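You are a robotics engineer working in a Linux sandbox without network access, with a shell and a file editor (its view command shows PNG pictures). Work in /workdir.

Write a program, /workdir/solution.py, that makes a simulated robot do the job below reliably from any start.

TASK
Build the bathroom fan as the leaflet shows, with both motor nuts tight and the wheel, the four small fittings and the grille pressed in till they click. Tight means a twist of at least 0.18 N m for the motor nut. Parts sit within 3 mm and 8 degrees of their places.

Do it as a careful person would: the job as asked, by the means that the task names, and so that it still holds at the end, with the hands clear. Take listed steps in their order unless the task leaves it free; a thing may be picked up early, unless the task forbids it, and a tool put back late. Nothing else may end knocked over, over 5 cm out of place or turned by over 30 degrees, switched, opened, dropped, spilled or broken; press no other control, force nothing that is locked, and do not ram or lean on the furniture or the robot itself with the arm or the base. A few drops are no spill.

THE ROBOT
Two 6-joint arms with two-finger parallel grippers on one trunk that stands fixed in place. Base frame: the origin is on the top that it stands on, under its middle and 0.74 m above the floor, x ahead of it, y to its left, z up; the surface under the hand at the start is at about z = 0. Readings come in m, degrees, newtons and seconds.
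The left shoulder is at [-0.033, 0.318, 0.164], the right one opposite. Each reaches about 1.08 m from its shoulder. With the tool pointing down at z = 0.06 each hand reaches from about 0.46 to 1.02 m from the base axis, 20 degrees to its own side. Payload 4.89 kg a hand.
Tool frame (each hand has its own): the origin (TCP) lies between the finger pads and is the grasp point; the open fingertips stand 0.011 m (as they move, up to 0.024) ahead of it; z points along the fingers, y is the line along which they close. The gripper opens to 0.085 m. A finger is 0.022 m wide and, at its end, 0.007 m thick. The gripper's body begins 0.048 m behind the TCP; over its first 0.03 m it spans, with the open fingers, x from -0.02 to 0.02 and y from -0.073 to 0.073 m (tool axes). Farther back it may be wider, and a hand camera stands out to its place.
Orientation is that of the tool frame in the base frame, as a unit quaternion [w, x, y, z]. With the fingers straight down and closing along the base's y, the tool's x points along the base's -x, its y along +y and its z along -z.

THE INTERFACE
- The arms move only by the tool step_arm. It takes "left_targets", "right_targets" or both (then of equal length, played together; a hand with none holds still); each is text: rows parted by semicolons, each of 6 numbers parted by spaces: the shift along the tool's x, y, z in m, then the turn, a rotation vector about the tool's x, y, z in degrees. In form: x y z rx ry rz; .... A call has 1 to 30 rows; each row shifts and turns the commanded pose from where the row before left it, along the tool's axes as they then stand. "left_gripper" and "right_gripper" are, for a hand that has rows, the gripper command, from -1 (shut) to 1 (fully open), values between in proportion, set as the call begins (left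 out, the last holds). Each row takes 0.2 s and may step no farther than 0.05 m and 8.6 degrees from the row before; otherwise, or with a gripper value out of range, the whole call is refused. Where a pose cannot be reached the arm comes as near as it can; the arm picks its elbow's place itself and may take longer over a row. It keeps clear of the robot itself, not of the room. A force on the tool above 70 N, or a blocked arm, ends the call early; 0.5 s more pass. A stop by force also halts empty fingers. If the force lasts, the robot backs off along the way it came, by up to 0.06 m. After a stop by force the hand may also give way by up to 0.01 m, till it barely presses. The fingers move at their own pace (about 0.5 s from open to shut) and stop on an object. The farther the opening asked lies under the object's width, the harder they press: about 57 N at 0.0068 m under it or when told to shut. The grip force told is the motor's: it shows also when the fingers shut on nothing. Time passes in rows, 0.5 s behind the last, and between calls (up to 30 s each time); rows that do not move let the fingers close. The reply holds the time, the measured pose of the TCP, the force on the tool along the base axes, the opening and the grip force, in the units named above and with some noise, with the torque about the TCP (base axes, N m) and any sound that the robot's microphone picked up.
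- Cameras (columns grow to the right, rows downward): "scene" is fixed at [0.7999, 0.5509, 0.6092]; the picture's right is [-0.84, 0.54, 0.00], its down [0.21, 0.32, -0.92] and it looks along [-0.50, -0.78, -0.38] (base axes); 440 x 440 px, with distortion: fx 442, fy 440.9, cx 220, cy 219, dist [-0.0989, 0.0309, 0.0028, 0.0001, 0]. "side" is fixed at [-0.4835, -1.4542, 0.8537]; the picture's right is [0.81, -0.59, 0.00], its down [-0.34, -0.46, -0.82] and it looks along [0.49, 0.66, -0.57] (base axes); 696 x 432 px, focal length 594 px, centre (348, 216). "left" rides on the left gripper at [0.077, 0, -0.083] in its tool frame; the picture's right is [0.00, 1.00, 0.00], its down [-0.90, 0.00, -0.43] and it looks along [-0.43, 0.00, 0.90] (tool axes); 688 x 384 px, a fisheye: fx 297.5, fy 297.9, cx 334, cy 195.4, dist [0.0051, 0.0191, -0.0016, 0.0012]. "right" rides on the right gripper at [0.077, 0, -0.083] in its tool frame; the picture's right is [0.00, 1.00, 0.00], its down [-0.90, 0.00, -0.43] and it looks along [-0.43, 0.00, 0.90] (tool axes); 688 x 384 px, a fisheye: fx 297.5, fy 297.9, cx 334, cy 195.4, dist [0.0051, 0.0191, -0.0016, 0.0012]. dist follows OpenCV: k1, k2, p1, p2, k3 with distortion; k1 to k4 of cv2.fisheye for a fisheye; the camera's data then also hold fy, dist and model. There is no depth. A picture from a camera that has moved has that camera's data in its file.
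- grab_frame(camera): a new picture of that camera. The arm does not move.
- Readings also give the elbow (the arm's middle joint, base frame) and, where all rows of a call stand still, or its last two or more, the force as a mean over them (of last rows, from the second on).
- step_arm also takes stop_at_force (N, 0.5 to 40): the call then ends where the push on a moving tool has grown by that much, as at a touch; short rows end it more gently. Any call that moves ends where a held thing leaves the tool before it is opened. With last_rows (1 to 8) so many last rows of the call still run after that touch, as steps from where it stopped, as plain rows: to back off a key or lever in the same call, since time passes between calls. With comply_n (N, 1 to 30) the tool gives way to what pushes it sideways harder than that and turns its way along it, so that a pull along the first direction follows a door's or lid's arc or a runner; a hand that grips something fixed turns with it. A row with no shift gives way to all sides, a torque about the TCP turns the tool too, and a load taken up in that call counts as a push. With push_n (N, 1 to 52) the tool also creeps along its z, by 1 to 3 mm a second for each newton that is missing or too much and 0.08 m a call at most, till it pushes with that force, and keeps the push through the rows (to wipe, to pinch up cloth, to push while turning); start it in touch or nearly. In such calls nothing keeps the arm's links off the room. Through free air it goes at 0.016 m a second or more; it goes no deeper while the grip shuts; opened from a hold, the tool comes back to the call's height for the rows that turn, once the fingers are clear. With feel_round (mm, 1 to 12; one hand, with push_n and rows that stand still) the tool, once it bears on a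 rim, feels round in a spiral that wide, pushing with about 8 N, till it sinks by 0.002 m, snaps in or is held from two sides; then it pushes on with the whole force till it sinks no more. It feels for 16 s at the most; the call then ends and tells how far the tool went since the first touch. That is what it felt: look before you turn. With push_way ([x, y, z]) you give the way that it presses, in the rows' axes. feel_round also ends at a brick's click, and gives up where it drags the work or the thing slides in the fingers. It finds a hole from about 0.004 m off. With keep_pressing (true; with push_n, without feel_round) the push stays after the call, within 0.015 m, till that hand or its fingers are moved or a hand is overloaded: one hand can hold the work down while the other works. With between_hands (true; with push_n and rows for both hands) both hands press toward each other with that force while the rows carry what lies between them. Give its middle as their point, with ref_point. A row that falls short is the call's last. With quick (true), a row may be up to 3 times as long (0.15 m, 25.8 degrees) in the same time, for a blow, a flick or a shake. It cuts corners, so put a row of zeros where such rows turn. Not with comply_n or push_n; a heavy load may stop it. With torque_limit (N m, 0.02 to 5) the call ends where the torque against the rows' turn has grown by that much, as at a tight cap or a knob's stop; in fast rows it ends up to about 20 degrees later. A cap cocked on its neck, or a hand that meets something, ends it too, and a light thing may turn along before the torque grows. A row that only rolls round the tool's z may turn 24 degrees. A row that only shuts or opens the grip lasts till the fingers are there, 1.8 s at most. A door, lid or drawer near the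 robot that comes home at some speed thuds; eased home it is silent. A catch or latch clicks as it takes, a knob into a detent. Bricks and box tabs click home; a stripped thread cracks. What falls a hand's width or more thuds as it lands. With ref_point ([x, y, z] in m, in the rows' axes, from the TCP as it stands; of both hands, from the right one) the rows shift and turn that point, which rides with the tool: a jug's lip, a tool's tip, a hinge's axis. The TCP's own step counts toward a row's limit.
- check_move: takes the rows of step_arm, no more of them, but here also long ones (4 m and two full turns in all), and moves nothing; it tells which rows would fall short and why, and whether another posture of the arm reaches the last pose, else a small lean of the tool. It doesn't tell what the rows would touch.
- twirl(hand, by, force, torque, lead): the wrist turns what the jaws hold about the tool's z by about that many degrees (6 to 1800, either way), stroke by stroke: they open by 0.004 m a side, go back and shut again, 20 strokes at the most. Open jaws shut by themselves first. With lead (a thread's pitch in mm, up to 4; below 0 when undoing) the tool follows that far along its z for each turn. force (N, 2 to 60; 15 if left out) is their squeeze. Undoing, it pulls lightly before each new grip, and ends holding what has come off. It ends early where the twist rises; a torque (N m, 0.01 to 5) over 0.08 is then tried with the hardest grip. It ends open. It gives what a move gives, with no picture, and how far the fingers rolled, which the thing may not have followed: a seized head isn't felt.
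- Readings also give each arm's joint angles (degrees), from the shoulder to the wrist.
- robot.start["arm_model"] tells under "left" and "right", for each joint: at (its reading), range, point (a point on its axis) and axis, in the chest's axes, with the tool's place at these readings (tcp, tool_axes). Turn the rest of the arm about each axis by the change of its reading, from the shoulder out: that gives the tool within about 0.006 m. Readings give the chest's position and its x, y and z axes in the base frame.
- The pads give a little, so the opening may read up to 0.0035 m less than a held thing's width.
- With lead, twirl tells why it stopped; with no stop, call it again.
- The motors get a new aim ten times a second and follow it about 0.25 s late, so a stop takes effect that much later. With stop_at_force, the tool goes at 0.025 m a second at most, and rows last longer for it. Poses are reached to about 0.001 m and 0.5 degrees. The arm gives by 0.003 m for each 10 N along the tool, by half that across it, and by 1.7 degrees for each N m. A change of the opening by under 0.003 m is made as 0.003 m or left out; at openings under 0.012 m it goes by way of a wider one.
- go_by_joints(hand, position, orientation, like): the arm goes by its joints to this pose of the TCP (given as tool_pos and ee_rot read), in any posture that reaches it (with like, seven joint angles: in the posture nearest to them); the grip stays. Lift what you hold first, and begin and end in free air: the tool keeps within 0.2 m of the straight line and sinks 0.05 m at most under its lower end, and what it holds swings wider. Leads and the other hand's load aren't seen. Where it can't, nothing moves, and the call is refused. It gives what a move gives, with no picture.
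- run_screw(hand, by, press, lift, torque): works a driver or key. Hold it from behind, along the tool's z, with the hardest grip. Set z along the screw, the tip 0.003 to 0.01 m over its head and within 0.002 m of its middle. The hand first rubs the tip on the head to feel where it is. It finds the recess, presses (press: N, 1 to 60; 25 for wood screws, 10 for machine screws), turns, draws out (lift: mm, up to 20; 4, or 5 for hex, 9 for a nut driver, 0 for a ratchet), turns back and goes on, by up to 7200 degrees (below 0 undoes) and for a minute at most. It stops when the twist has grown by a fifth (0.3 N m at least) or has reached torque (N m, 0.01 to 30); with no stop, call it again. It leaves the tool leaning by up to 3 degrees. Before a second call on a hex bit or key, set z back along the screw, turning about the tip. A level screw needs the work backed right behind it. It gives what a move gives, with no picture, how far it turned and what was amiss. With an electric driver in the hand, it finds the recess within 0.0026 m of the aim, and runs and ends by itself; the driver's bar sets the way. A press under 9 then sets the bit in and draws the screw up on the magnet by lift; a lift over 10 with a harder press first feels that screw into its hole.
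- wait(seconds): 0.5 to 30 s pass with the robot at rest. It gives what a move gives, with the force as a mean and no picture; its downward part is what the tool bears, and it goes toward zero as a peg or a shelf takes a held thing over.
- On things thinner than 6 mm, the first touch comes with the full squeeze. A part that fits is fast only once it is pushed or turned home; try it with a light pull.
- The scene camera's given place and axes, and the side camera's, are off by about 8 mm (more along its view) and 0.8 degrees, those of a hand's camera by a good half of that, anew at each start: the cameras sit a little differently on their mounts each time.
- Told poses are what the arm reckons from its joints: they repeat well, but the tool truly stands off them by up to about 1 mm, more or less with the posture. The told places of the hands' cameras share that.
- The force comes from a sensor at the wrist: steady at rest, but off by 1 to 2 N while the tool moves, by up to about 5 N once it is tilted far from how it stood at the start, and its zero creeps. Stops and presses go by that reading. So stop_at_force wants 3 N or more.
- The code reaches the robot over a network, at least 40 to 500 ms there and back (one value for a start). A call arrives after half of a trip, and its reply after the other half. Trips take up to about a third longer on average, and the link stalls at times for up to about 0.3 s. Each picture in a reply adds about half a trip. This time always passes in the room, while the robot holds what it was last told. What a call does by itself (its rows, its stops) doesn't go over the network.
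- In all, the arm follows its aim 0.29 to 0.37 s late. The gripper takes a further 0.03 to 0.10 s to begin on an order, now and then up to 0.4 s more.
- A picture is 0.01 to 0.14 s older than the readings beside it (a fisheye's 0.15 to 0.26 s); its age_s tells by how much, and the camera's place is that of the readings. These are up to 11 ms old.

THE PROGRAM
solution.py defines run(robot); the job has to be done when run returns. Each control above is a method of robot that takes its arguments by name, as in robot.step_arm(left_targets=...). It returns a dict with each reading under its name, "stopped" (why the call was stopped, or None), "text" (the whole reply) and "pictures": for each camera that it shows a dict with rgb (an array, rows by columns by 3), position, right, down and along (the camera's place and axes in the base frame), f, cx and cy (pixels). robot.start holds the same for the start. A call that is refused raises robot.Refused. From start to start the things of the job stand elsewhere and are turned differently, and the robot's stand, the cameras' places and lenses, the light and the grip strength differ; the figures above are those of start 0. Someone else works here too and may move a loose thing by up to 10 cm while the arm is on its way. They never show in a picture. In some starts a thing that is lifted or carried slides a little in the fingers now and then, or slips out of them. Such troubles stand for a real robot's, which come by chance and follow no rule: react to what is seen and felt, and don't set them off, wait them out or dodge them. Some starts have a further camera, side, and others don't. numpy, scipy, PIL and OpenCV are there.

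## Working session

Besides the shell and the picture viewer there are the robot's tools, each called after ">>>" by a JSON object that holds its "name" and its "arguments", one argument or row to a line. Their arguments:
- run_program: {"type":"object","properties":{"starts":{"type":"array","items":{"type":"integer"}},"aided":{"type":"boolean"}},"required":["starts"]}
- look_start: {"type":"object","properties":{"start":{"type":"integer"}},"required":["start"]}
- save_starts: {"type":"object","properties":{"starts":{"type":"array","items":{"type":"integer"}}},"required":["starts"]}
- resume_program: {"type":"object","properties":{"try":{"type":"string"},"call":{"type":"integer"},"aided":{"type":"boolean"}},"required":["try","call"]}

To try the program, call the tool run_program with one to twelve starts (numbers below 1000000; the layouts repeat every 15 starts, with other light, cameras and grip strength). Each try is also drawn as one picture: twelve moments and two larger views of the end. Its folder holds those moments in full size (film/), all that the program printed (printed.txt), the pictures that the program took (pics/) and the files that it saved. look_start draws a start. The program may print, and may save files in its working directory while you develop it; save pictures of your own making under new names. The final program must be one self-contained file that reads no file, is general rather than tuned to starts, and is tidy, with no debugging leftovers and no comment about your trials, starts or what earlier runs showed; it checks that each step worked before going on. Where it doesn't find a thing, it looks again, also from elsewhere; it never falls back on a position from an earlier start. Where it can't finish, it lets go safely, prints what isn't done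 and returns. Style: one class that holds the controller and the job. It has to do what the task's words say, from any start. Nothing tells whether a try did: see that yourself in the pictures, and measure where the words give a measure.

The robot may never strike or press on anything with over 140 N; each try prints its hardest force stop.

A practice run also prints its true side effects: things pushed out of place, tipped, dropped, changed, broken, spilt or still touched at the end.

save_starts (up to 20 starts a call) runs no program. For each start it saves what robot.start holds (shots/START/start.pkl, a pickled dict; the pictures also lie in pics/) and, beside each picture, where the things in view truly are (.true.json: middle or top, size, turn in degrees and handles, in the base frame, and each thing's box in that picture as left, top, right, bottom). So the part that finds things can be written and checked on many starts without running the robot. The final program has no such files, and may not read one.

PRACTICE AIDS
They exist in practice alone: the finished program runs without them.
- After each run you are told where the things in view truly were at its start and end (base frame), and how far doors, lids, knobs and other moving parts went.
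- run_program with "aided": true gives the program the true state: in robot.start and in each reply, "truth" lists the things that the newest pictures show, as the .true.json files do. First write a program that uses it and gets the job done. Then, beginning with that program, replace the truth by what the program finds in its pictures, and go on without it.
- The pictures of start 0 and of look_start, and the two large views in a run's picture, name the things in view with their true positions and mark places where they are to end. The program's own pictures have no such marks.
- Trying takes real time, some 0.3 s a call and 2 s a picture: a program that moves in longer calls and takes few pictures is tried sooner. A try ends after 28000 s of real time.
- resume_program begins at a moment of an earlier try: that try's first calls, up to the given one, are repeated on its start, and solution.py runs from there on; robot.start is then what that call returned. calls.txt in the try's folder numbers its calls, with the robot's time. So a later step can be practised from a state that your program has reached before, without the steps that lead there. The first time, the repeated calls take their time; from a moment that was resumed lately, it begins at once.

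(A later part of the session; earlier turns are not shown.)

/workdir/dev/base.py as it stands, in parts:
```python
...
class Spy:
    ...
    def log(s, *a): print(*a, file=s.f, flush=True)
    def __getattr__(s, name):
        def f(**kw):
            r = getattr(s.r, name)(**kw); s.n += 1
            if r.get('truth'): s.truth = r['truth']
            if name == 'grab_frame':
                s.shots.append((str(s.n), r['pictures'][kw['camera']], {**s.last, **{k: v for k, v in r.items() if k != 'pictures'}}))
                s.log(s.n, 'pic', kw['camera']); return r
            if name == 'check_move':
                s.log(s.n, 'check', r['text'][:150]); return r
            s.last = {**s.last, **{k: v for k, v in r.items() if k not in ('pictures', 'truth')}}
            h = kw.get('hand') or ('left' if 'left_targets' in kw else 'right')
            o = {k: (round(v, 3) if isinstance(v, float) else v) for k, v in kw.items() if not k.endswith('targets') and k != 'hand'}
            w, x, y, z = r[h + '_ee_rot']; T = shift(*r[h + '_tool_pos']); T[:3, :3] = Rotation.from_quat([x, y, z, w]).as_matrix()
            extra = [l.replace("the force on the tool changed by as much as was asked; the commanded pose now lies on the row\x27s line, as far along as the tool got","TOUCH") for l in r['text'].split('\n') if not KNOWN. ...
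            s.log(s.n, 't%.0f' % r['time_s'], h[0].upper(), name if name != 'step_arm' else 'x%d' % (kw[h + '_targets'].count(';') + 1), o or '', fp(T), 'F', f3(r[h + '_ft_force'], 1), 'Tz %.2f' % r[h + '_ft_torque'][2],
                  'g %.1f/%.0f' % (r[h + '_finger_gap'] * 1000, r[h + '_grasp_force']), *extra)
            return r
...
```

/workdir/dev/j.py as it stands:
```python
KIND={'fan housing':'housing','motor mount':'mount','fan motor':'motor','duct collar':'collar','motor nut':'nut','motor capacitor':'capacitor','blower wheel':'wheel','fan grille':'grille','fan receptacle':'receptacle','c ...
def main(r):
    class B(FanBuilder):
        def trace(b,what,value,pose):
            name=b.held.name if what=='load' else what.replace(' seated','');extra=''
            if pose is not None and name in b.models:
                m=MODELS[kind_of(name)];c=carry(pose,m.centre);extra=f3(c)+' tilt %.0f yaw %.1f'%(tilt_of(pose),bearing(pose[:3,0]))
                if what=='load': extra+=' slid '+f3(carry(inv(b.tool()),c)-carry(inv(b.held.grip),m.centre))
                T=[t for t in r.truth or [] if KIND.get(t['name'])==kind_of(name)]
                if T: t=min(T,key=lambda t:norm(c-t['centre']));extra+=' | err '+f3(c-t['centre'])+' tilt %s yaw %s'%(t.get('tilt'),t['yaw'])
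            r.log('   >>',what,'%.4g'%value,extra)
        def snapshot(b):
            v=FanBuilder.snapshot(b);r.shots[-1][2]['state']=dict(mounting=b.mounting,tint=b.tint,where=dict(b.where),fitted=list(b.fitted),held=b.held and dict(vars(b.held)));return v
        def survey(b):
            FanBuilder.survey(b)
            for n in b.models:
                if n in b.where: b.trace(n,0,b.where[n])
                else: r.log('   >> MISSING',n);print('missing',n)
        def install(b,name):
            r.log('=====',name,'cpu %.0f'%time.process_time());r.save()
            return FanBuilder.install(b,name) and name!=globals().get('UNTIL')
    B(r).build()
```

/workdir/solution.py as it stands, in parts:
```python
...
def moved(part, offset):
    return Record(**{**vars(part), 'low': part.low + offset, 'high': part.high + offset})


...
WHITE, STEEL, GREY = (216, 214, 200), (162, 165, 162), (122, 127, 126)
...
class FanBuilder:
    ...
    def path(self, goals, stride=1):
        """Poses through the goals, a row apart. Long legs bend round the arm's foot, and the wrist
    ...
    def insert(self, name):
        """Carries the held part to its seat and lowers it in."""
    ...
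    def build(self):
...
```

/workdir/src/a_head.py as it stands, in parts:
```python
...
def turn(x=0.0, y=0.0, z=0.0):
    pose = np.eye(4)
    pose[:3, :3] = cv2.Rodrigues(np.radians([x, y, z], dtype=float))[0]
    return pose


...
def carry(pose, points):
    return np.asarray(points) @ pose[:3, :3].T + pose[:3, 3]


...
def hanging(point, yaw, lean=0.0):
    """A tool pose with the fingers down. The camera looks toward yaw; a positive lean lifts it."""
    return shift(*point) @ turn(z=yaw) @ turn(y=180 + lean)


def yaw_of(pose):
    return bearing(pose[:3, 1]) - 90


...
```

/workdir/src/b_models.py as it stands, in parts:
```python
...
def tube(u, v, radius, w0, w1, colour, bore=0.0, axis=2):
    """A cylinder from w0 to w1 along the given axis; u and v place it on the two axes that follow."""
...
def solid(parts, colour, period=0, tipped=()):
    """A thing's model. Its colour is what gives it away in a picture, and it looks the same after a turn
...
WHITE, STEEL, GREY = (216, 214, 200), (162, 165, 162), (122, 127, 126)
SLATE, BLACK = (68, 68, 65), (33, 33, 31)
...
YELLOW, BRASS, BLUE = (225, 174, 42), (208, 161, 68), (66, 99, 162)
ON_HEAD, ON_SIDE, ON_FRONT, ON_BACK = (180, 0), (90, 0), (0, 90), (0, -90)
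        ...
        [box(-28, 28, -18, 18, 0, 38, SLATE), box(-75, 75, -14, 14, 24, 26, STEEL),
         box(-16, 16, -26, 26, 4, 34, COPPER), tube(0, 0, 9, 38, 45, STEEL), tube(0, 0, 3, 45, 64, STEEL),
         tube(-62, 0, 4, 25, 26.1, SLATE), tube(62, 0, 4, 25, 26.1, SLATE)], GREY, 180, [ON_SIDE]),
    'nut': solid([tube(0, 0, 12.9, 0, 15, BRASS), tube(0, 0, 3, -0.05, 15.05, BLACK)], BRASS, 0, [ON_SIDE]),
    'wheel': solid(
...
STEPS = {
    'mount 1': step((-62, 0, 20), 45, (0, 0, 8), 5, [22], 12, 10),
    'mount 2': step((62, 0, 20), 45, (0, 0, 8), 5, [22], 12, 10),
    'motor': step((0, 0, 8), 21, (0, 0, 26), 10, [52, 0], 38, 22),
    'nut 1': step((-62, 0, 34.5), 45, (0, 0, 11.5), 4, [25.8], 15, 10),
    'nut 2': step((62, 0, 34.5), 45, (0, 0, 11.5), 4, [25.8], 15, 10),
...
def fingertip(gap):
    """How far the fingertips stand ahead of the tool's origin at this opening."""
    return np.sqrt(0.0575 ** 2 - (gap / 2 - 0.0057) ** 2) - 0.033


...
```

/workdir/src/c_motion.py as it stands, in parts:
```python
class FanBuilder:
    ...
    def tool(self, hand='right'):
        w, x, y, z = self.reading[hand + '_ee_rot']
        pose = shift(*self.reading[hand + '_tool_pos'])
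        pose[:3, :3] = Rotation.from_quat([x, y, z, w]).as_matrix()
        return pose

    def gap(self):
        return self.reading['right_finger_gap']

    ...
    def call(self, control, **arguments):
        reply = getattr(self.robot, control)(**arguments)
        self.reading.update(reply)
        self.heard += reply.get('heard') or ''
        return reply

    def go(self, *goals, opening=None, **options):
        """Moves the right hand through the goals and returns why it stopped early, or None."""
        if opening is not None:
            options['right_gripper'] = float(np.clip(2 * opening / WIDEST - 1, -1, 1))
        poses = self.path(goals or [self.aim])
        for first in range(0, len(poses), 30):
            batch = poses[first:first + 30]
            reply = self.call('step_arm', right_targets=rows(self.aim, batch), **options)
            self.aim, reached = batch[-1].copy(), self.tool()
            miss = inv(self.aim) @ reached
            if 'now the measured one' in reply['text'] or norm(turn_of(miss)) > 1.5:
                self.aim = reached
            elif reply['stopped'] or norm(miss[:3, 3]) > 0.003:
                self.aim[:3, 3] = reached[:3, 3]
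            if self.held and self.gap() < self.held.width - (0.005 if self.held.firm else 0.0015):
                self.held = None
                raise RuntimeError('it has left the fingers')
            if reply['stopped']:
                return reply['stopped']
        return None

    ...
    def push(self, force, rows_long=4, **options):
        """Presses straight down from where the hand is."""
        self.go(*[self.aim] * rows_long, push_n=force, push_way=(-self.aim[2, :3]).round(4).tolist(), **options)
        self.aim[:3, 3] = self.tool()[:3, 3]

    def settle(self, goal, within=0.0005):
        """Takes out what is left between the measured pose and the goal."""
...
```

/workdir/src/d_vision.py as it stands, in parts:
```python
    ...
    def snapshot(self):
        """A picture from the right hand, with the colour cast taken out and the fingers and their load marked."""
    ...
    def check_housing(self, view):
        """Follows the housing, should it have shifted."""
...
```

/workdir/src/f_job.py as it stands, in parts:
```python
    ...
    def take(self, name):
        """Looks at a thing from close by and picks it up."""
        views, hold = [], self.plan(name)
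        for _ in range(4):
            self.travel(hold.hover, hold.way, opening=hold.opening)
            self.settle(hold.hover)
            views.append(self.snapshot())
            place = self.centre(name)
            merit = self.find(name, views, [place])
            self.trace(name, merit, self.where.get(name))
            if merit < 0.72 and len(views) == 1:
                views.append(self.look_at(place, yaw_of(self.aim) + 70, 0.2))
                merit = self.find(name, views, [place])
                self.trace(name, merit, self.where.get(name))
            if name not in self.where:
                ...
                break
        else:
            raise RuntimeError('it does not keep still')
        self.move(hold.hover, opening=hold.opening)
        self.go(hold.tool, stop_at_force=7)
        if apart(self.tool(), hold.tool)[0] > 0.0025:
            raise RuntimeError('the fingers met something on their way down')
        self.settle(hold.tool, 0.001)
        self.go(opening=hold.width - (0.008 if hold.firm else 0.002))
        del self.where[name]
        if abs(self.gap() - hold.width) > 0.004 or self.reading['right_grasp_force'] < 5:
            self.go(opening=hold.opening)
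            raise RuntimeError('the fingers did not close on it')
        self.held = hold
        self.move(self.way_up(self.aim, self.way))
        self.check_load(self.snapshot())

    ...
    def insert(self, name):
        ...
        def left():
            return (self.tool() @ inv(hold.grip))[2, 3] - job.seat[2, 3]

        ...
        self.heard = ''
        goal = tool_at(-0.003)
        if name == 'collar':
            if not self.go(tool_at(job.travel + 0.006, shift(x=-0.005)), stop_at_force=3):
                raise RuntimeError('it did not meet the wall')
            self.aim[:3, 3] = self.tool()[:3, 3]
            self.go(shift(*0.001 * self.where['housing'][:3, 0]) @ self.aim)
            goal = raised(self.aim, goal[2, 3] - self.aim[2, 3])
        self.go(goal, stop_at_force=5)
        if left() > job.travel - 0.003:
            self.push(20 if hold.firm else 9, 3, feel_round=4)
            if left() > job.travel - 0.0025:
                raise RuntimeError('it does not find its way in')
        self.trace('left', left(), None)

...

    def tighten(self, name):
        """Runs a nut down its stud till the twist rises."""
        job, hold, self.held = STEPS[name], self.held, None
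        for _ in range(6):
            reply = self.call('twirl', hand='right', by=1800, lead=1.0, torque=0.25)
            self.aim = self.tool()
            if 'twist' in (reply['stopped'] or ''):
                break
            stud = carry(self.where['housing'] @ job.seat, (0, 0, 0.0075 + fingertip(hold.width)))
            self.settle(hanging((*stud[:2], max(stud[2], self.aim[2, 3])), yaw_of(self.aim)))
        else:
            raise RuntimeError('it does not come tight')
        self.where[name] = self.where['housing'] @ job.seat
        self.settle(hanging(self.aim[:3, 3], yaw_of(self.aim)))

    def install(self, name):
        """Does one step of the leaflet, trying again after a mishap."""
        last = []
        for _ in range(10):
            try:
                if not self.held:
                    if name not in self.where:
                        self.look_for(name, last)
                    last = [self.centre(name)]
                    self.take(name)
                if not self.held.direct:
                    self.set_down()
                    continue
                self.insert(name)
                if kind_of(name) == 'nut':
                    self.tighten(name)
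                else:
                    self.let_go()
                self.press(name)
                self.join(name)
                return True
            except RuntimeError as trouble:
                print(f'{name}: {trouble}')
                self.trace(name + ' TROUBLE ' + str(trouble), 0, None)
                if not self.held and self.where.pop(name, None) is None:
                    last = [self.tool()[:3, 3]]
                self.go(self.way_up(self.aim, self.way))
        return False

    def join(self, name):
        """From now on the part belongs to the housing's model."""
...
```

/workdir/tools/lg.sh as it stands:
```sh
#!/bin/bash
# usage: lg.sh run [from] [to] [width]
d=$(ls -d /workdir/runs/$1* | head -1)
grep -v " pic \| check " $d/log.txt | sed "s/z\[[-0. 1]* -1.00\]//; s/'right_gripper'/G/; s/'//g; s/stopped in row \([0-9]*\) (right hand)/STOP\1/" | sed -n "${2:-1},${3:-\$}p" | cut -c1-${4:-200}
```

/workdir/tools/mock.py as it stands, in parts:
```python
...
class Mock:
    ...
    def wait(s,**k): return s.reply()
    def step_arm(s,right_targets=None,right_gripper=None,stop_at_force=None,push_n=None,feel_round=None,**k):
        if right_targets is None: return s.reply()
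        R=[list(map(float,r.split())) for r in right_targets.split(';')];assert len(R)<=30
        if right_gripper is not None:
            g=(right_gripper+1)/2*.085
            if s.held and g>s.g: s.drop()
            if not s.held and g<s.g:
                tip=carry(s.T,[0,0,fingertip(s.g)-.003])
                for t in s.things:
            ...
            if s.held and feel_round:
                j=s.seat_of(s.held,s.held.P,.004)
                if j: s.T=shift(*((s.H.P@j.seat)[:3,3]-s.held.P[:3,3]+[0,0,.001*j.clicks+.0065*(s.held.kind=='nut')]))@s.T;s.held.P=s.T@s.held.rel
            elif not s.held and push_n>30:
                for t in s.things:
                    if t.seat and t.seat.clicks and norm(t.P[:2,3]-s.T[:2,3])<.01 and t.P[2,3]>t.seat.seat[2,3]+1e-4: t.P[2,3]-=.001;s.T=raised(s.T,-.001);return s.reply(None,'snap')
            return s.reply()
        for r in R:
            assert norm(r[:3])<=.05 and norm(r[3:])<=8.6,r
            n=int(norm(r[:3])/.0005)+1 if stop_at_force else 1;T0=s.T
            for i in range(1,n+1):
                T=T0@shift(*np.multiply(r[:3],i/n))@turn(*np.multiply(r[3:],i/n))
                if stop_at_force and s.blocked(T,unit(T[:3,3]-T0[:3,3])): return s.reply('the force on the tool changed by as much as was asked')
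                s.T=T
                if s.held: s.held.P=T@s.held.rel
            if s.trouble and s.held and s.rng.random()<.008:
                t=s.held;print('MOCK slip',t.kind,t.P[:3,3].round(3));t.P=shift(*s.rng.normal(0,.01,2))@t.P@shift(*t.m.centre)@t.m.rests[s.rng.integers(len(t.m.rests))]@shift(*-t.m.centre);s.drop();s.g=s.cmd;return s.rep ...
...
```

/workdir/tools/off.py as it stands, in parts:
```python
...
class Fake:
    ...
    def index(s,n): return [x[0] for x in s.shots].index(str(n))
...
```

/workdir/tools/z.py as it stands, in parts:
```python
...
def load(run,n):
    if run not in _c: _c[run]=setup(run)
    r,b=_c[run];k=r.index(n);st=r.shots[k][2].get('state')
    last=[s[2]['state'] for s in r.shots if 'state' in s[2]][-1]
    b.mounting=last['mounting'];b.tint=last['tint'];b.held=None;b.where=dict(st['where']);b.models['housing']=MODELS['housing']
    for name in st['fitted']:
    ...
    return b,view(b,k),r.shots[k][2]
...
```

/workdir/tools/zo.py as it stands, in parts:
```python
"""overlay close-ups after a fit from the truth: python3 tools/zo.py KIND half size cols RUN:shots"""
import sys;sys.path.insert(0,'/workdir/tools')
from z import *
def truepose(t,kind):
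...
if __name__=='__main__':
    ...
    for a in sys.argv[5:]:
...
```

View /workdir/view/a.png

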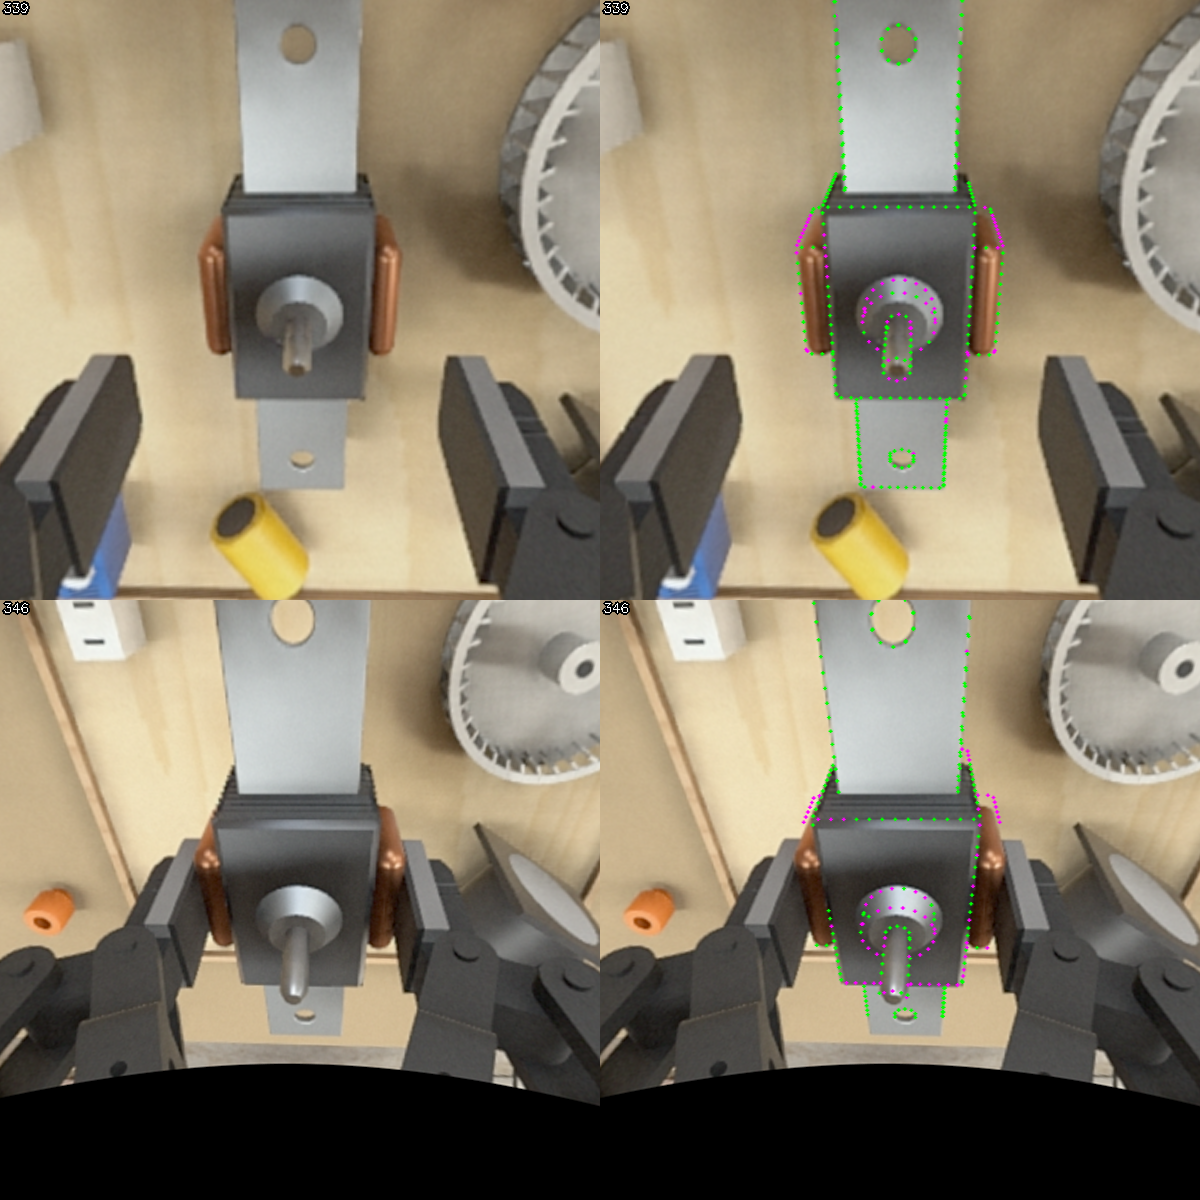

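```bash
cd /workdir && python3 - <<'EOF'
import pickle
s=pickle.load(open('runs/018_start0/shots.pkl','rb'))
print({k:(v if k!='truth' else '..') for k,v in s[3][1].items() if k!='rgb'})
import re
def sub(f,a,b,n=1):
    t=open(f).read();assert a in t,(f,a);open(f,'w').write(t.replace(a,b) if n==0 else t.replace(a,b,n))
sub('src/b_models.py',"""    'nut': solid([tube(0, 0, 12.9, 0, 15, BRASS), tube(0, 0, 3, -0.05, 15.05, BLACK)], BRASS, 0, [ON_SIDE]),""",
"""    'nut': solid([tube(0, 0, 12.8, 4, 15, BRASS), tube(0, 0, 7.5, 0, 4, BRASS), tube(0, 0, 3, -0.05, 15.05, BLACK)],
                 BRASS, 0, [ON_HEAD, ON_SIDE]),""")
sub('src/b_models.py',"tube(0, 0, 9, 38, 45, STEEL), tube(0, 0, 3, 45, 64, STEEL)","tube(0, 0, 11, 38, 38.5, STEEL), tube(0, 0, 7, 38, 44, STEEL), tube(0, 0, 3, 44, 64, STEEL)")
sub('src/c_motion.py',"if self.held and self.gap() < self.held.width - (0.005 if self.held.firm else 0.0015):","if self.held and (self.reading['right_grasp_force'] < 2 or 'left the tool' in (reply['stopped'] or '')):")
sub('src/f_job.py',"(0.008 if hold.firm else 0.002)","(0.008 if hold.firm else 0.0037)")
sub('src/f_job.py',"self.reading['right_grasp_force'] < 5","self.reading['right_grasp_force'] < 3")
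sub('src/f_job.py',"""            self.settle(hold.hover)
""","""            self.go()
""")
t=open('src/f_job.py').read()
a=t.index('    def tighten');b=t.index('    def install')
t=t[:a]+'''    def roll(self, angle, pace=23.5, **options):
        """Rolls the hand about its own axis and returns why it stopped early, or None."""
        count = int(abs(angle) / pace) + 1
        reply = self.call('step_arm', right_targets='; '.join([f'0 0 0 0 0 {angle / count:.3f}'] * count), **options)
        self.aim = self.tool() if reply['stopped'] else self.aim @ turn(z=angle)
        return reply['stopped']

    def wrist(self):
        return self.reading['right_joint angles'][-1]

    def tighten(self, name):
        """Runs a nut down its stud, stroke by stroke, till the twist rises."""
        job, hold, self.held = STEPS[name], self.held, None
        height = self.aim[2, 3]
        stud = carry(self.where['housing'] @ job.seat, (0, 0, 0.0075 + fingertip(hold.width)))
        for _ in range(12):
            before = self.wrist()
            stopped = self.roll(160 - before, torque_limit=0.08)
            height -= (self.wrist() - before) / 360000
            self.go(opening=hold.width + 0.005)
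            self.roll(-160 - self.wrist())
            self.check_housing(self.snapshot())
            stud = carry(self.where['housing'] @ job.seat, (0, 0, 0.0075 + fingertip(hold.width)))
            self.settle(hanging((*stud[:2], max(stud[2], height - 0.0005)), yaw_of(self.aim)))
            self.go(opening=hold.width - (0.008 if stopped else 0.003))
            if stopped:
                break
        for _ in range(20):
            self.roll(15, 3.5, torque_limit=0.2)
            if abs(self.reading['right_ft_torque'][2]) > 0.3:
                break
        self.go(opening=hold.width + 0.008)
        self.where[name] = self.where['housing'] @ job.seat

'''+t[b:]
open('src/f_job.py','w').write(t)
sub('src/f_job.py',"""        self.go(goal, stop_at_force=5)
        if left() > job.travel - 0.003:
""","""        self.go(goal, stop_at_force=5)
        if left() > job.travel - 0.003:
            self.push(9)
        if left() > job.travel - 0.003:
""")
EOF
cat > tools/sub.py <<'EOF'
def sub(f,a,b,n=1):
    f='/workdir/'+f;t=open(f).read();assert a in t,(f,a);open(f,'w').write(t.replace(a,b) if n==0 else t.replace(a,b,n))
def between(f,a,b,new):
    f='/workdir/'+f;t=open(f).read();i=t.index(a);j=t.index(b,i) if b else len(t);open(f,'w').write(t[:i]+new+t[j:])
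EOF
grep -n "Tz" dev/base.py | head -2
```

```text
{'position': array([ 0.2799, -0.3869,  0.3077]), 'right': array([-6.410e-01,  7.675e-01, -6.000e-04]), 'down': array([0.7552, 0.6308, 0.1786]), 'along': array([ 0.1374,  0.114 , -0.9839]), 'f': 297.5, 'cx': 334.0, 'cy': 195.4, 'fy': 297.9, 'dist': array([ 0.0051,  0.0191, -0.0016,  0.0012]), 'model': 'fisheye', 'age_s': 0.162}
23:            s.log(s.n, 't%.0f' % r['time_s'], h[0].upper(), name if name != 'step_arm' else 'x%d' % (kw[h + '_targets'].count(';') + 1), o or '', fp(T), 'F', f3(r[h + '_ft_force'], 1), 'Tz %.2f' % r[h + '_ft_torque'][2],
```

```bash
cd /workdir && cat dev/r2.py | head -8; python3 - <<'EOF'
import pickle
s=pickle.load(open('runs/015_start0/shots.pkl','rb'))
print([list(x[2].keys()) for x in s[:1]])
EOF
```

```text
def main(r):
    b=M(r);H=hanging
    b.go('left',H([0.38,0.2,0.3],-20))
    b.go('right',H([0.35,-0.6,0.2],-30))
    for z in (.027,.05,.065,.08,.10,.17):
        out=[]
        for rad in (.16,.175,.19,.205,.22,.235,.25):
            s=''
[]
```

```bash
cd /workdir && cat > build.py <<'EOF'
import sys,glob,pickle,base64,re,types
s=''.join(open(f).read() for f in sorted(glob.glob('/workdir/src/*.py')))
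if len(sys.argv)>1:
    s+='\n\n'+open('/workdir/dev/base.py').read()
    for a in sys.argv[1:]:
        if a[0]=='@':
            run,n=a[1:].split(':');rep=[x[2] for x in pickle.load(open(glob.glob(f'/workdir/runs/{run}*/shots.pkl')[0],'rb')) if int(x[0])<=int(n) and 'state' in x[2]][-1]
            rep={k:v for k,v in rep.items() if k in('state','arm_model','chest position')}
            s+='\n\nSTATE=pickle.loads(__import__("base64").b64decode(%r))\n'%base64.b64encode(pickle.dumps(rep))
        else: s+='\n\n'+(open(f'/workdir/dev/{a}.py').read() if '=' not in a else a+'\n')
open('/workdir/solution.py','w').write(s)
compile(s,'solution.py','exec')
EOF
python3 - <<'EOF'
import sys;sys.path.insert(0,'/workdir/tools')
from sub import *
sub('dev/base.py',"s.log(s.n, 'pic', kw['camera']); return r","s.log(s.n, 'pic', kw['camera'], list(r) if len(s.shots) == 1 else ''); return r")
sub('dev/j.py',"    B(r).build()","""    S=globals().get('STATE')
    if S:
        r.start={**{k:v for k,v in S.items() if k!='state'},**r.start};r.last={**r.start,**r.last};r.last.pop('pictures',0);r.last.pop('truth',0)
    b=B(r)
    if S:
        st=S['state'];b.mounting=st['mounting'];b.tint=st['tint'];b.where=st['where'];b.held=st['held'] and Record(**st['held'])
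        for n in st['fitted']+globals().get('DONE',[]):
            b.where.pop(n,0);b.fitted.append(n);b.models['housing']=solid(b.models['housing'].parts+[moved(p,STEPS[n].seat[:3,3]) for p in b.models[n].parts],GREY,360)
        if 'experiment' in globals(): return experiment(b,r)
        for n in globals().get('ONLY',STEPS):
            if n not in b.fitted and not b.install(n): break
        print('fitted:',b.fitted)
    else: b.build()""")
EOF
python3 build.py j && export OMP_NUM_THREADS=1 && sed -i "s/    def step_arm(s,right_targets=None,right_gripper=None,stop_at_force=None,push_n=None,feel_round=None,\*\*k):/    def step_arm(s,right_targets=None,right_gripper=None,stop_at_force=None,push_n=None,feel_round=None,torque_limit=None,**k):/; s/assert norm(r\[:3\])<=.05 and norm(r\[3:\])<=8.6,r/assert norm(r[:3])<=.05 and norm(r[3:])<=(8.6 if any(r[:5]) else 24),r/" tools/mock.py && timeout 500 python3 tools/mock.py 4 2>&1 | tail
```

```text
fitted: ['mount 1', 'mount 2', 'motor', 'nut 1', 'nut 2', 'wheel', 'gland', 'receptacle', 'sensor', 'capacitor', 'collar', 'grille']
```

>>> {"name": "run_program", "arguments": {
  "starts": [0,2,4,12],
  "aided": true
}}

```text
start 0: the program ran to its end; ended at 680 s after 571 calls; force stops 0; side effects: none; picture: runs/019_start0/film.png
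truly, at the start (base frame, m): fan housing middle [0.35, -0.568, 0.041], turned -86.0 degrees; motor mount middle [0.095, -0.319, 0.006], turned -152.0 degrees; fan motor middle [0.325, -0.855, 0.038], turned -90.0 degrees; motor mount middle [0.083, -0.178, 0.006], turned 159.0 degrees; duct collar middle [0.44, -0.949, 0.051], turned -124.0 degrees; motor nut middle [0.265, -0.13, 0.008], turned -90.0 degrees; motor capacitor middle [0.308, -0.976, 0.019], turned -60.0 degrees; motor nut middle [0.233, -0.373, 0.014], turned 159.0 degrees; blower wheel middle [0.432, -0.825, 0.019], turned -90.0 degrees; fan grille middle [0.383, -0.3, 0.023], turned -90.0 degrees; fan receptacle middle [0.242, -0.805, 0.021], turned -90.0 degrees; cable gland middle [0.147, -0.971, 0.014], turned 29.0 degrees; humidity sensor middle [0.242, -0.97, 0.022], turned -90.0 degrees; orange crew t-shirt middle [0.192, 0.143, 0.044], its own corners (two of the hem, then the upper outer ends) [[0.098, 0.135, 0.003], [0.202, 0.162, 0.002], [0.111, 0.014, 0.012], [0.123, 0.202, 0.001]], the middle of its top edge [0.302, 0.111, 0.004], 12% lying open; fan parts board middle [0.35, -0.89, 0.006], turned -90.0 degrees; fan grille board middle [0.35, -0.3, 0.006], turned -90.0 degrees
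truly, at the end (base frame, m): fan housing middle [0.347, -0.566, 0.041], turned -86.0 degrees; motor mount middle [0.352, -0.624, 0.026], turned 91.0 degrees; fan motor middle [0.347, -0.562, 0.04], turned -86.0 degrees; motor mount middle [0.341, -0.5, 0.026], turned -3.0 degrees; duct collar middle [0.44, -0.949, 0.051], turned -124.0 degrees; motor nut middle [0.342, -0.5, 0.048], turned -144.0 degrees; motor capacitor middle [0.31, -0.975, 0.019], turned 29.0 degrees; motor nut middle [0.233, -0.373, 0.014], turned 159.0 degrees; blower wheel middle [0.432, -0.825, 0.019], turned -90.0 degrees; fan grille middle [0.383, -0.3, 0.023], turned -90.0 degrees; fan receptacle middle [0.242, -0.805, 0.021], turned -90.0 degrees; cable gland middle [0.147, -0.971, 0.014], turned 29.0 degrees; humidity sensor middle [0.242, -0.97, 0.022], turned -90.0 degrees; fan leaflet middle [0.618, -0.555, 0.133], turned -89.0 degrees; fan grille board middle [0.35, -0.3, 0.006], turned -90.0 degrees; orange crew t-shirt middle [0.192, 0.143, 0.044], its own corners (two of the hem, then the upper outer ends) [[0.098, 0.135, 0.003], [0.202, 0.162, 0.002], [0.111, 0.014, 0.012], [0.123, 0.202, 0.001]], the middle of its top edge [0.302, 0.111, 0.004], 12% lying open
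nut 1: it has not gone home
nut 1: it has left the fingers
nut 1: there is no room to take it
nut 1: there is no room to take it
nut 1: it is no longer there
nut 1: it is no longer there
nut 1: it is no longer there
nut 1: it is no longer there
nut 1: it is not to be seen
nut 1: it is no longer there
fitted: ['mount 1', 'mount 2', 'motor']

start 2: the program ran to its end; ended at 275 s after 220 calls; force stops 0; side effects: none; picture: runs/019_start2/film.png
truly, at the start (base frame, m): fan housing middle [0.348, -0.606, 0.041], turned -94.0 degrees; motor mount middle [0.284, -0.141, 0.006], turned -20.0 degrees; fan motor middle [0.332, -0.846, 0.038], turned 93.0 degrees; motor mount middle [0.241, -0.147, 0.006], turned -10.0 degrees; duct collar middle [0.427, -0.976, 0.051], turned 1.0 degrees; motor nut middle [0.221, -0.195, 0.014], turned 149.0 degrees; motor capacitor middle [0.371, -1.005, 0.019], turned 128.0 degrees; motor nut middle [0.241, -0.358, 0.014], turned -84.0 degrees; blower wheel middle [0.43, -0.833, 0.019], turned -87.0 degrees; fan grille middle [0.383, -0.3, 0.023], turned -90.0 degrees; fan receptacle middle [0.251, -0.796, 0.016], turned 68.0 degrees; cable gland middle [0.217, -0.92, 0.02], turned -57.0 degrees; humidity sensor middle [0.249, -0.989, 0.022], turned -87.0 degrees; fan parts board middle [0.352, -0.903, 0.006], turned -87.0 degrees; orange crew t-shirt middle [0.192, 0.143, 0.044], its own corners (two of the hem, then the upper outer ends) [[0.098, 0.135, 0.003], [0.202, 0.162, 0.002], [0.111, 0.014, 0.012], [0.123, 0.202, 0.001]], the middle of its top edge [0.302, 0.111, 0.004], 12% lying open; fan grille board middle [0.35, -0.3, 0.006], turned -90.0 degrees
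truly, at the end (base frame, m): fan housing middle [0.348, -0.606, 0.041], turned -94.0 degrees; motor mount middle [0.347, -0.088, 0.006], turned -22.0 degrees; fan motor middle [0.332, -0.846, 0.038], turned 93.0 degrees; motor mount middle [0.241, -0.147, 0.006], turned -10.0 degrees; duct collar middle [0.427, -0.976, 0.051], turned 1.0 degrees; motor nut middle [0.221, -0.195, 0.014], turned 149.0 degrees; motor capacitor middle [0.371, -1.005, 0.019], turned 128.0 degrees; motor nut middle [0.241, -0.358, 0.014], turned -84.0 degrees; blower wheel middle [0.43, -0.833, 0.019], turned -87.0 degrees; fan grille middle [0.383, -0.3, 0.023], turned -90.0 degrees; fan receptacle middle [0.251, -0.796, 0.016], turned 68.0 degrees; cable gland middle [0.217, -0.92, 0.02], turned -57.0 degrees; humidity sensor middle [0.249, -0.989, 0.022], turned -87.0 degrees; fan grille board middle [0.35, -0.3, 0.006], turned -90.0 degrees; orange crew t-shirt middle [0.192, 0.143, 0.044], its own corners (two of the hem, then the upper outer ends) [[0.098, 0.135, 0.003], [0.202, 0.162, 0.002], [0.111, 0.014, 0.012], [0.123, 0.202, 0.001]], the middle of its top edge [0.302, 0.111, 0.004], 12% lying open
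missing board 1
missing grille
mount 1: the fingers met something on their way down
mount 1: the fingers met something on their way down
mount 1: the fingers met something on their way down
mount 1: the fingers met something on their way down
mount 1: the fingers met something on their way down
mount 1: the fingers met something on their way down
mount 1: the fingers met something on their way down
mount 1: the fingers met something on their way down
mount 1: the fingers met something on their way down
mount 1: the fingers met something on their way down
fitted: []

start 4: the program ran to its end; ended at 1378 s after 813 calls; force stops 0; side effects: none; picture: runs/019_start4/film.png
truly, at the start (base frame, m): fan housing middle [0.304, -0.58, 0.041], turned 168.0 degrees; motor mount middle [0.245, -0.334, 0.012], turned -18.0 degrees; fan motor middle [0.325, -0.855, 0.038], turned -90.0 degrees; motor mount middle [0.271, -0.143, 0.006], turned 65.0 degrees; duct collar middle [0.423, -0.99, 0.051], turned -67.0 degrees; motor nut middle [0.081, -0.28, 0.008], turned -176.0 degrees; motor capacitor middle [0.281, -0.985, 0.019], turned 47.0 degrees; motor nut middle [0.233, -0.39, 0.014], turned -90.0 degrees; blower wheel middle [0.436, -0.81, 0.019], turned 101.0 degrees; fan grille middle [0.383, -0.3, 0.023], turned -90.0 degrees; fan receptacle middle [0.272, -0.808, 0.016], turned -57.0 degrees; cable gland middle [0.132, -0.864, 0.014], turned -53.0 degrees; humidity sensor middle [0.242, -0.97, 0.022], turned -90.0 degrees; fan parts board middle [0.35, -0.89, 0.006], turned -90.0 degrees; orange crew t-shirt middle [0.192, 0.143, 0.044], its own corners (two of the hem, then the upper outer ends) [[0.098, 0.135, 0.003], [0.202, 0.162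, 0.002], [0.111, 0.014, 0.012], [0.123, 0.202, 0.001]], the middle of its top edge [0.302, 0.111, 0.004], 12% lying open; fan grille board middle [0.35, -0.3, 0.006], turned -90.0 degrees
truly, at the end (base frame, m): fan housing middle [0.303, -0.581, 0.041], turned 167.0 degrees; motor mount middle [0.247, -0.569, 0.026], turned -75.0 degrees; fan motor middle [0.307, -0.582, 0.04], turned -13.0 degrees; motor mount middle [0.367, -0.596, 0.026], turned -52.0 degrees; duct collar middle [0.423, -0.99, 0.051], turned -67.0 degrees; motor nut middle [0.26, -0.611, 0.013], turned 52.0 degrees; motor capacitor middle [0.281, -0.983, 0.019], turned 79.0 degrees; motor nut middle [0.368, -0.595, 0.042], turned 170.0 degrees; blower wheel middle [0.436, -0.81, 0.019], turned 101.0 degrees; fan grille middle [0.383, -0.3, 0.023], turned -90.0 degrees; fan receptacle middle [0.272, -0.808, 0.016], turned -57.0 degrees; cable gland middle [0.132, -0.864, 0.014], turned -53.0 degrees; humidity sensor middle [0.242, -0.97, 0.022], turned -90.0 degrees; fan parts board middle [0.35, -0.89, 0.006], turned -90.0 degrees; fan leaflet middle [0.627, -0.593, 0.133], turned -91.0 degrees; fan grille board middle [0.35, -0.3, 0.006], turned -90.0 degrees
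nut 2: it is no longer there
nut 2: the hand did not get through
nut 2: it does not keep still
nut 2: it is not to be seen
nut 2: it is not on its seat
nut 2: there is no room to take it
nut 2: it is not to be seen
nut 2: there is no room to take it
nut 2: there is no room to take it
fitted: ['mount 1', 'mount 2', 'motor', 'nut 1']

start 12: the program ran to its end; ended at 1209 s after 724 calls; force stops 0; side effects: none; picture: runs/019_start12/film.png
truly, at the start (base frame, m): fan housing middle [0.293, -0.583, 0.041], turned -161.0 degrees; motor mount middle [0.138, -0.256, 0.006], turned 50.0 degrees; fan motor middle [0.325, -0.855, 0.038], turned -90.0 degrees; motor mount middle [0.132, -0.133, 0.006], turned -79.0 degrees; duct collar middle [0.462, -0.975, 0.051], turned -66.0 degrees; motor nut middle [0.073, -0.255, 0.008], turned 145.0 degrees; motor capacitor middle [0.355, -0.993, 0.019], turned -3.0 degrees; motor nut middle [0.233, -0.39, 0.014], turned -90.0 degrees; blower wheel middle [0.432, -0.825, 0.019], turned -90.0 degrees; fan grille middle [0.383, -0.3, 0.023], turned -90.0 degrees; fan receptacle middle [0.273, -0.78, 0.016], turned 109.0 degrees; cable gland middle [0.124, -0.866, 0.014], turned 47.0 degrees; humidity sensor middle [0.234, -0.992, 0.016], turned -42.0 degrees; fan parts board middle [0.35, -0.89, 0.006], turned -90.0 degrees
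truly, at the end (base frame, m): fan housing middle [0.295, -0.583, 0.041], turned -161.0 degrees; motor mount middle [0.357, -0.561, 0.026], turned -154.0 degrees; fan motor middle [0.299, -0.581, 0.04], turned 19.0 degrees; motor mount middle [0.24, -0.6, 0.026], turned -105.0 degrees; duct collar middle [0.462, -0.975, 0.051], turned -66.0 degrees; motor nut middle [0.358, -0.561, 0.043], turned 56.0 degrees; motor capacitor middle [0.357, -0.994, 0.019], turned -22.0 degrees; motor nut middle [0.233, -0.39, 0.014], turned -90.0 degrees; blower wheel middle [0.432, -0.825, 0.019], turned -90.0 degrees; fan grille middle [0.383, -0.3, 0.023], turned -90.0 degrees; fan receptacle middle [0.273, -0.78, 0.016], turned 109.0 degrees; cable gland middle [0.124, -0.866, 0.014], turned 47.0 degrees; humidity sensor middle [0.234, -0.992, 0.016], turned -42.0 degrees; fan grille board middle [0.35, -0.3, 0.006], turned -90.0 degrees; touch-up goods board middle [0.268, -0.33, -0.204], turned -90.0 degrees; orange crew t-shirt middle [0.192, 0.143, 0.044], its own corners (two of the hem, then the upper outer ends) [[0.098, 0.135, 0.003], [0.202, 0.162, 0.002], [0.111, 0.014, 0.012], [0.123, 0.202, 0.001]], the middle of its top edge [0.302, 0.111, 0.004], 12% lying open
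nut 1: the housing has moved
nut 1: it is not to be seen
nut 1: it is not to be seen
nut 1: it is not to be seen
nut 1: there is no room to take it
nut 1: it is no longer there
nut 1: it is not to be seen
nut 1: it is not to be seen
nut 1: it is no longer there
fitted: ['mount 1', 'mount 2', 'motor']
```

```bash
cd /workdir && cat > tools/sec.sh <<'EOF'
#!/bin/bash
# usage: sec.sh run pattern from to [width]
n=$(/workdir/tools/lg.sh $1 | grep -n -m1 -- "$2" | cut -d: -f1); /workdir/tools/lg.sh $1 $((n+$3)) $((n+$4)) ${5:-170} | sed 's/stop_at_force/S/; s/torque_limit/TL/; s/the torque against.*/TORQUE/; s/, push_way: [^]]*]//; s/ R x/ x/'
EOF
chmod +x tools/sec.sh; grep -m1 " pic " runs/019_start0/log.txt; tools/sec.sh 019_start0 "===== nut 1" 0 62
```

```text
5 pic right ['stopped', 'text', 'taken', 'truth', 'pictures']
===== nut 1 cpu 29
148 t188 x1  [348.1 -563.3 128.5] yaw -86.7  F [0.7 -1.0 -1.2] Tz -0.01 g 22.4/0
149 t191 x12 {G: -0.111} [264.6 -128.9 80.2] yaw -14.9  F [0.8 -0.9 0.1] Tz 0.02 g 38.4/0
150 t192 x1  [264.6 -129.1 80.0] yaw -15.1  F [0.7 -1.1 0.3] Tz 0.02 g 38.4/0
   >> nut 1 0.4922 
153 t193 x1  [264.3 -128.9 126.4] yaw -15.1  F [-0.3 -0.5 -0.9] Tz 0.00 g 38.4/0
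154 t196 x10 {G: 1.0} [285.1 -99.4 129.2] yaw 54.9 z[-0.15 -0.22 -0.97] F [0.5 -0.4 -0.6] Tz -0.02 g 85.1/0
   >> nut 1 0.74 [264.1 -130.9 4.6] tilt 7 yaw 79.0 | err [-0.9 -0.9 -3.4] tilt 0 yaw -90.0
158 t198 x1  [285.1 -99.4 129.1] yaw 54.9 z[-0.15 -0.22 -0.97] F [0.1 -0.3 -0.4] Tz 0.00 g 85.1/0
159 t201 x9 {G: -0.111} [266.1 -131.7 76.8] yaw 4.3 z[-0.12 0.02 -0.99] F [0.0 -0.8 -0.2] Tz -0.01 g 38.4/0
160 t202 x1  [266.2 -131.7 77.0] yaw 4.3 z[-0.12 0.02 -0.99] F [0.1 -0.5 0.0] Tz 0.02 g 38.4/0
   >> nut 1 0.7529 [264.2 -131.0 4.5] tilt 7 yaw 87.6 | err [-0.8 -1.0 -3.5] tilt 0 yaw -90.0
164 t204 x1 {G: -0.111} [267.4 -130.7 76.9] yaw -2.3 z[-0.12 0.00 -0.99] F [0.7 -0.7 0.4] Tz 0.00 g 38.4/0
165 t207 x2 {S: 7} [267.2 -131.5 26.8] yaw -2.2 z[-0.12 0.00 -0.99] F [0.9 -1.3 0.4] Tz -0.02 g 38.4/0
166 t208 x1  [267.3 -131.3 27.9] yaw -2.2 z[-0.13 0.01 -0.99] F [0.9 -1.6 -0.1] Tz -0.01 g 38.4/0
167 t209 x1 {G: -0.581} [267.3 -131.4 27.9] yaw -2.2 z[-0.13 0.01 -0.99] F [0.6 -1.9 0.2] Tz -0.02 g 25.9/56
168 t211 x3  [267.3 -131.1 137.6] yaw -2.2 z[-0.13 0.01 -0.99] F [0.6 -0.5 -1.2] Tz 0.00 g 25.9/56
   >> load 0.7069 [264.8 -131.0 115.3] tilt 7 yaw 87.8 slid [-0.4 -0.0 -1.6] | err [-0.2 0.0 -1.7] tilt 0 yaw -90.0
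171 t212 x1  [267.3 -131.1 137.5] yaw -2.2 z[-0.13 0.01 -0.99] F [0.9 -0.6 -1.0] Tz -0.01 g 25.9/56
172 t215 x11  [345.5 -501.4 134.7] yaw -71.6  F [1.2 -0.8 -0.8] Tz 0.02 g 25.9/56
   >> load 0.4974 [345.3 -501.3 113.5] tilt 0 yaw 18.4 slid [0.5 -0.0 -1.3] | err [0.3 -0.3 -0.5] tilt 8 yaw -160.0
   >> housing 0.8162 [348.0 -568.7 41.0] tilt 0 yaw -86.7 | err [-1.0 -0.7 0.0] tilt 0 yaw -86.0
174 t218 x2 {S: 7} [344.0 -502.6 79.9] yaw -71.6  F [0.6 -0.3 -0.5] Tz 0.02 g 25.9/56
   >> load 0.659 [344.0 -502.7 58.5] tilt 0 yaw 18.4 slid [-0.3 -0.0 0.2] | err [-0.0 0.3 -0.5] tilt 8 yaw -160.0
   >> housing 0.798 [348.4 -568.7 41.0] tilt 0 yaw -86.7 | err [-0.6 -0.7 0.0] tilt 0 yaw -86.0
176 t220 x1  [344.5 -501.6 79.6] yaw -71.6  F [0.3 0.0 -0.9] Tz 0.01 g 25.9/57
177 t220 x1  [344.5 -501.6 79.5] yaw -71.6  F [-0.1 0.0 -0.9] Tz 0.00 g 25.9/56
178 t221 x1  [344.9 -502.7 80.2] yaw -71.6  F [0.1 0.0 -1.6] Tz 0.01 g 25.9/56
179 t223 x1 {S: 5} [344.6 -502.1 71.6] yaw -71.6  F [0.6 0.5 -1.2] Tz 0.00 g 25.9/56 STOP1: TOUCH
180 t224 x4 {push_n: 9} [345.0 -502.2 68.9] yaw -71.6  F [-2.0 1.8 12.0] Tz -0.02 g 25.9/56
   >> left 0.005526 
181 t226 x6 {TL: 0.08} [344.5 -502.2 68.8] yaw -116.7  F [1.0 -0.2 0.6] Tz -0.02 g 25.9/56 STOP3: the torque grew by the amount asked; the commanded pose is n
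182 t227 x1 {G: -0.275} [344.5 -502.2 68.7] yaw -116.5  F [1.0 -0.1 -0.4] Tz 0.01 g 30.7/0
183 t229 x10  [344.6 -502.0 68.4] yaw -243.2  F [0.9 -0.5 -0.9] Tz 0.03 g 30.7/0
   >> housing 0.6401 [347.9 -569.3 41.0] tilt 0 yaw -86.6 | err [-1.1 -1.3 0.0] tilt 0 yaw -86.0
185 t231 x1  [344.0 -502.9 68.3] yaw -243.3  F [1.1 -0.3 -0.9] Tz 0.00 g 30.7/0
186 t232 x1 {G: -0.581} [344.4 -502.7 68.5] yaw -243.3  F [3.8 3.1 -1.1] Tz -0.01 g 25.6/56
187 t234 x5 {TL: 0.2} [344.2 -502.8 68.4] yaw -258.0  F [3.2 3.3 0.0] Tz 0.03 g 25.6/56
188 t236 x5 {TL: 0.2} [344.2 -502.8 68.4] yaw 86.9  F [-0.2 -0.5 -1.0] Tz 0.04 g 25.6/56
189 t238 x5 {TL: 0.2} [344.0 -502.8 68.4] yaw 71.8  F [0.2 0.1 -0.2] Tz 0.03 g 25.6/56
190 t239 x5 {TL: 0.2} [343.9 -502.7 68.3] yaw 57.0  F [0.9 -0.6 -0.8] Tz 0.04 g 25.6/55
191 t241 x5 {TL: 0.2} [343.8 -502.6 68.3] yaw 42.1  F [-0.1 -0.5 -0.2] Tz 0.02 g 25.6/55
192 t243 x5 {TL: 0.2} [343.7 -502.5 68.2] yaw 26.8  F [0.4 -0.3 -0.3] Tz 0.04 g 25.6/56
193 t244 x5 {TL: 0.2} [343.7 -502.4 68.2] yaw 12.0  F [-0.2 4.6 0.0] Tz 0.04 g 25.6/56
194 t246 x5 {TL: 0.2} [343.5 -502.2 68.2] yaw -3.0  F [-0.2 4.6 0.0] Tz 0.04 g 25.6/56
195 t248 x5 {TL: 0.2} [343.5 -502.0 68.2] yaw -17.9  F [-0.5 5.1 0.0] Tz 0.05 g 25.6/56
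196 t250 x5 {TL: 0.2} [343.7 -501.9 68.2] yaw -33.1  F [-0.2 4.6 -0.3] Tz 0.03 g 25.6/56
197 t251 x5 {TL: 0.2} [343.8 -501.8 68.1] yaw -48.0  F [0.0 4.2 0.7] Tz 0.03 g 25.3/56
198 t253 x5 {TL: 0.2} [343.9 -501.8 68.1] yaw -63.0  F [0.0 5.3 -0.2] Tz 0.04 g 25.3/56
199 t255 x5 {TL: 0.2} [344.0 -501.8 68.0] yaw -77.9  F [0.3 4.9 -0.2] Tz 0.03 g 25.3/55
200 t257 x5 {TL: 0.2} [344.1 -501.7 67.9] yaw -92.8  F [-0.2 4.4 0.7] Tz 0.04 g 25.3/56
201 t258 x5 {TL: 0.2} [344.2 -501.8 67.9] yaw -108.2  F [2.6 2.7 -1.5] Tz 0.02 g 25.3/55
202 t260 x5 {TL: 0.2} [344.2 -501.8 67.8] yaw -123.1  F [3.8 1.4 -1.1] Tz 0.02 g 25.3/56
203 t262 x5 {TL: 0.2} [344.1 -502.0 67.8] yaw -138.2  F [4.1 2.0 -0.9] Tz 0.03 g 25.3/55
204 t264 x5 {TL: 0.2} [344.1 -502.2 67.7] yaw -153.2  F [3.2 1.8 -1.0] Tz 0.05 g 25.3/55
205 t265 x5 {TL: 0.2} [344.1 -502.4 67.6] yaw -168.1  F [3.7 1.8 -0.8] Tz 0.02 g 25.3/55
206 t267 x5 {TL: 0.2} [344.1 -502.5 67.6] yaw -183.0  F [2.8 1.4 -0.6] Tz 0.03 g 25.3/55
207 t268 x1 {G: -0.205} [343.5 -503.3 68.7] yaw -183.0  F [0.6 -0.5 -1.2] Tz 0.01 g 33.9/0
208 t269 x2  [343.4 -503.5 82.5] yaw -183.0  F [0.6 -0.7 -1.0] Tz 0.00 g 33.9/0
209 t270 x1 {G: -0.765} [343.4 -503.5 82.4] yaw -183.0  F [0.6 -1.0 -1.1] Tz -0.01 g 9.9/0
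210 t272 x1 {S: 5} [343.4 -503.2 79.5] yaw -183.0  F [0.3 -1.0 1.1] Tz 0.01 g 9.9/0 STOP1: TOUCH
   >> touch 0.005504 
211 t273 x5 {push_n: 15} [343.4 -503.4 79.4] yaw -183.0  F [-3.2 2.1 15.0] Tz 0.00 g 10.4/0
```

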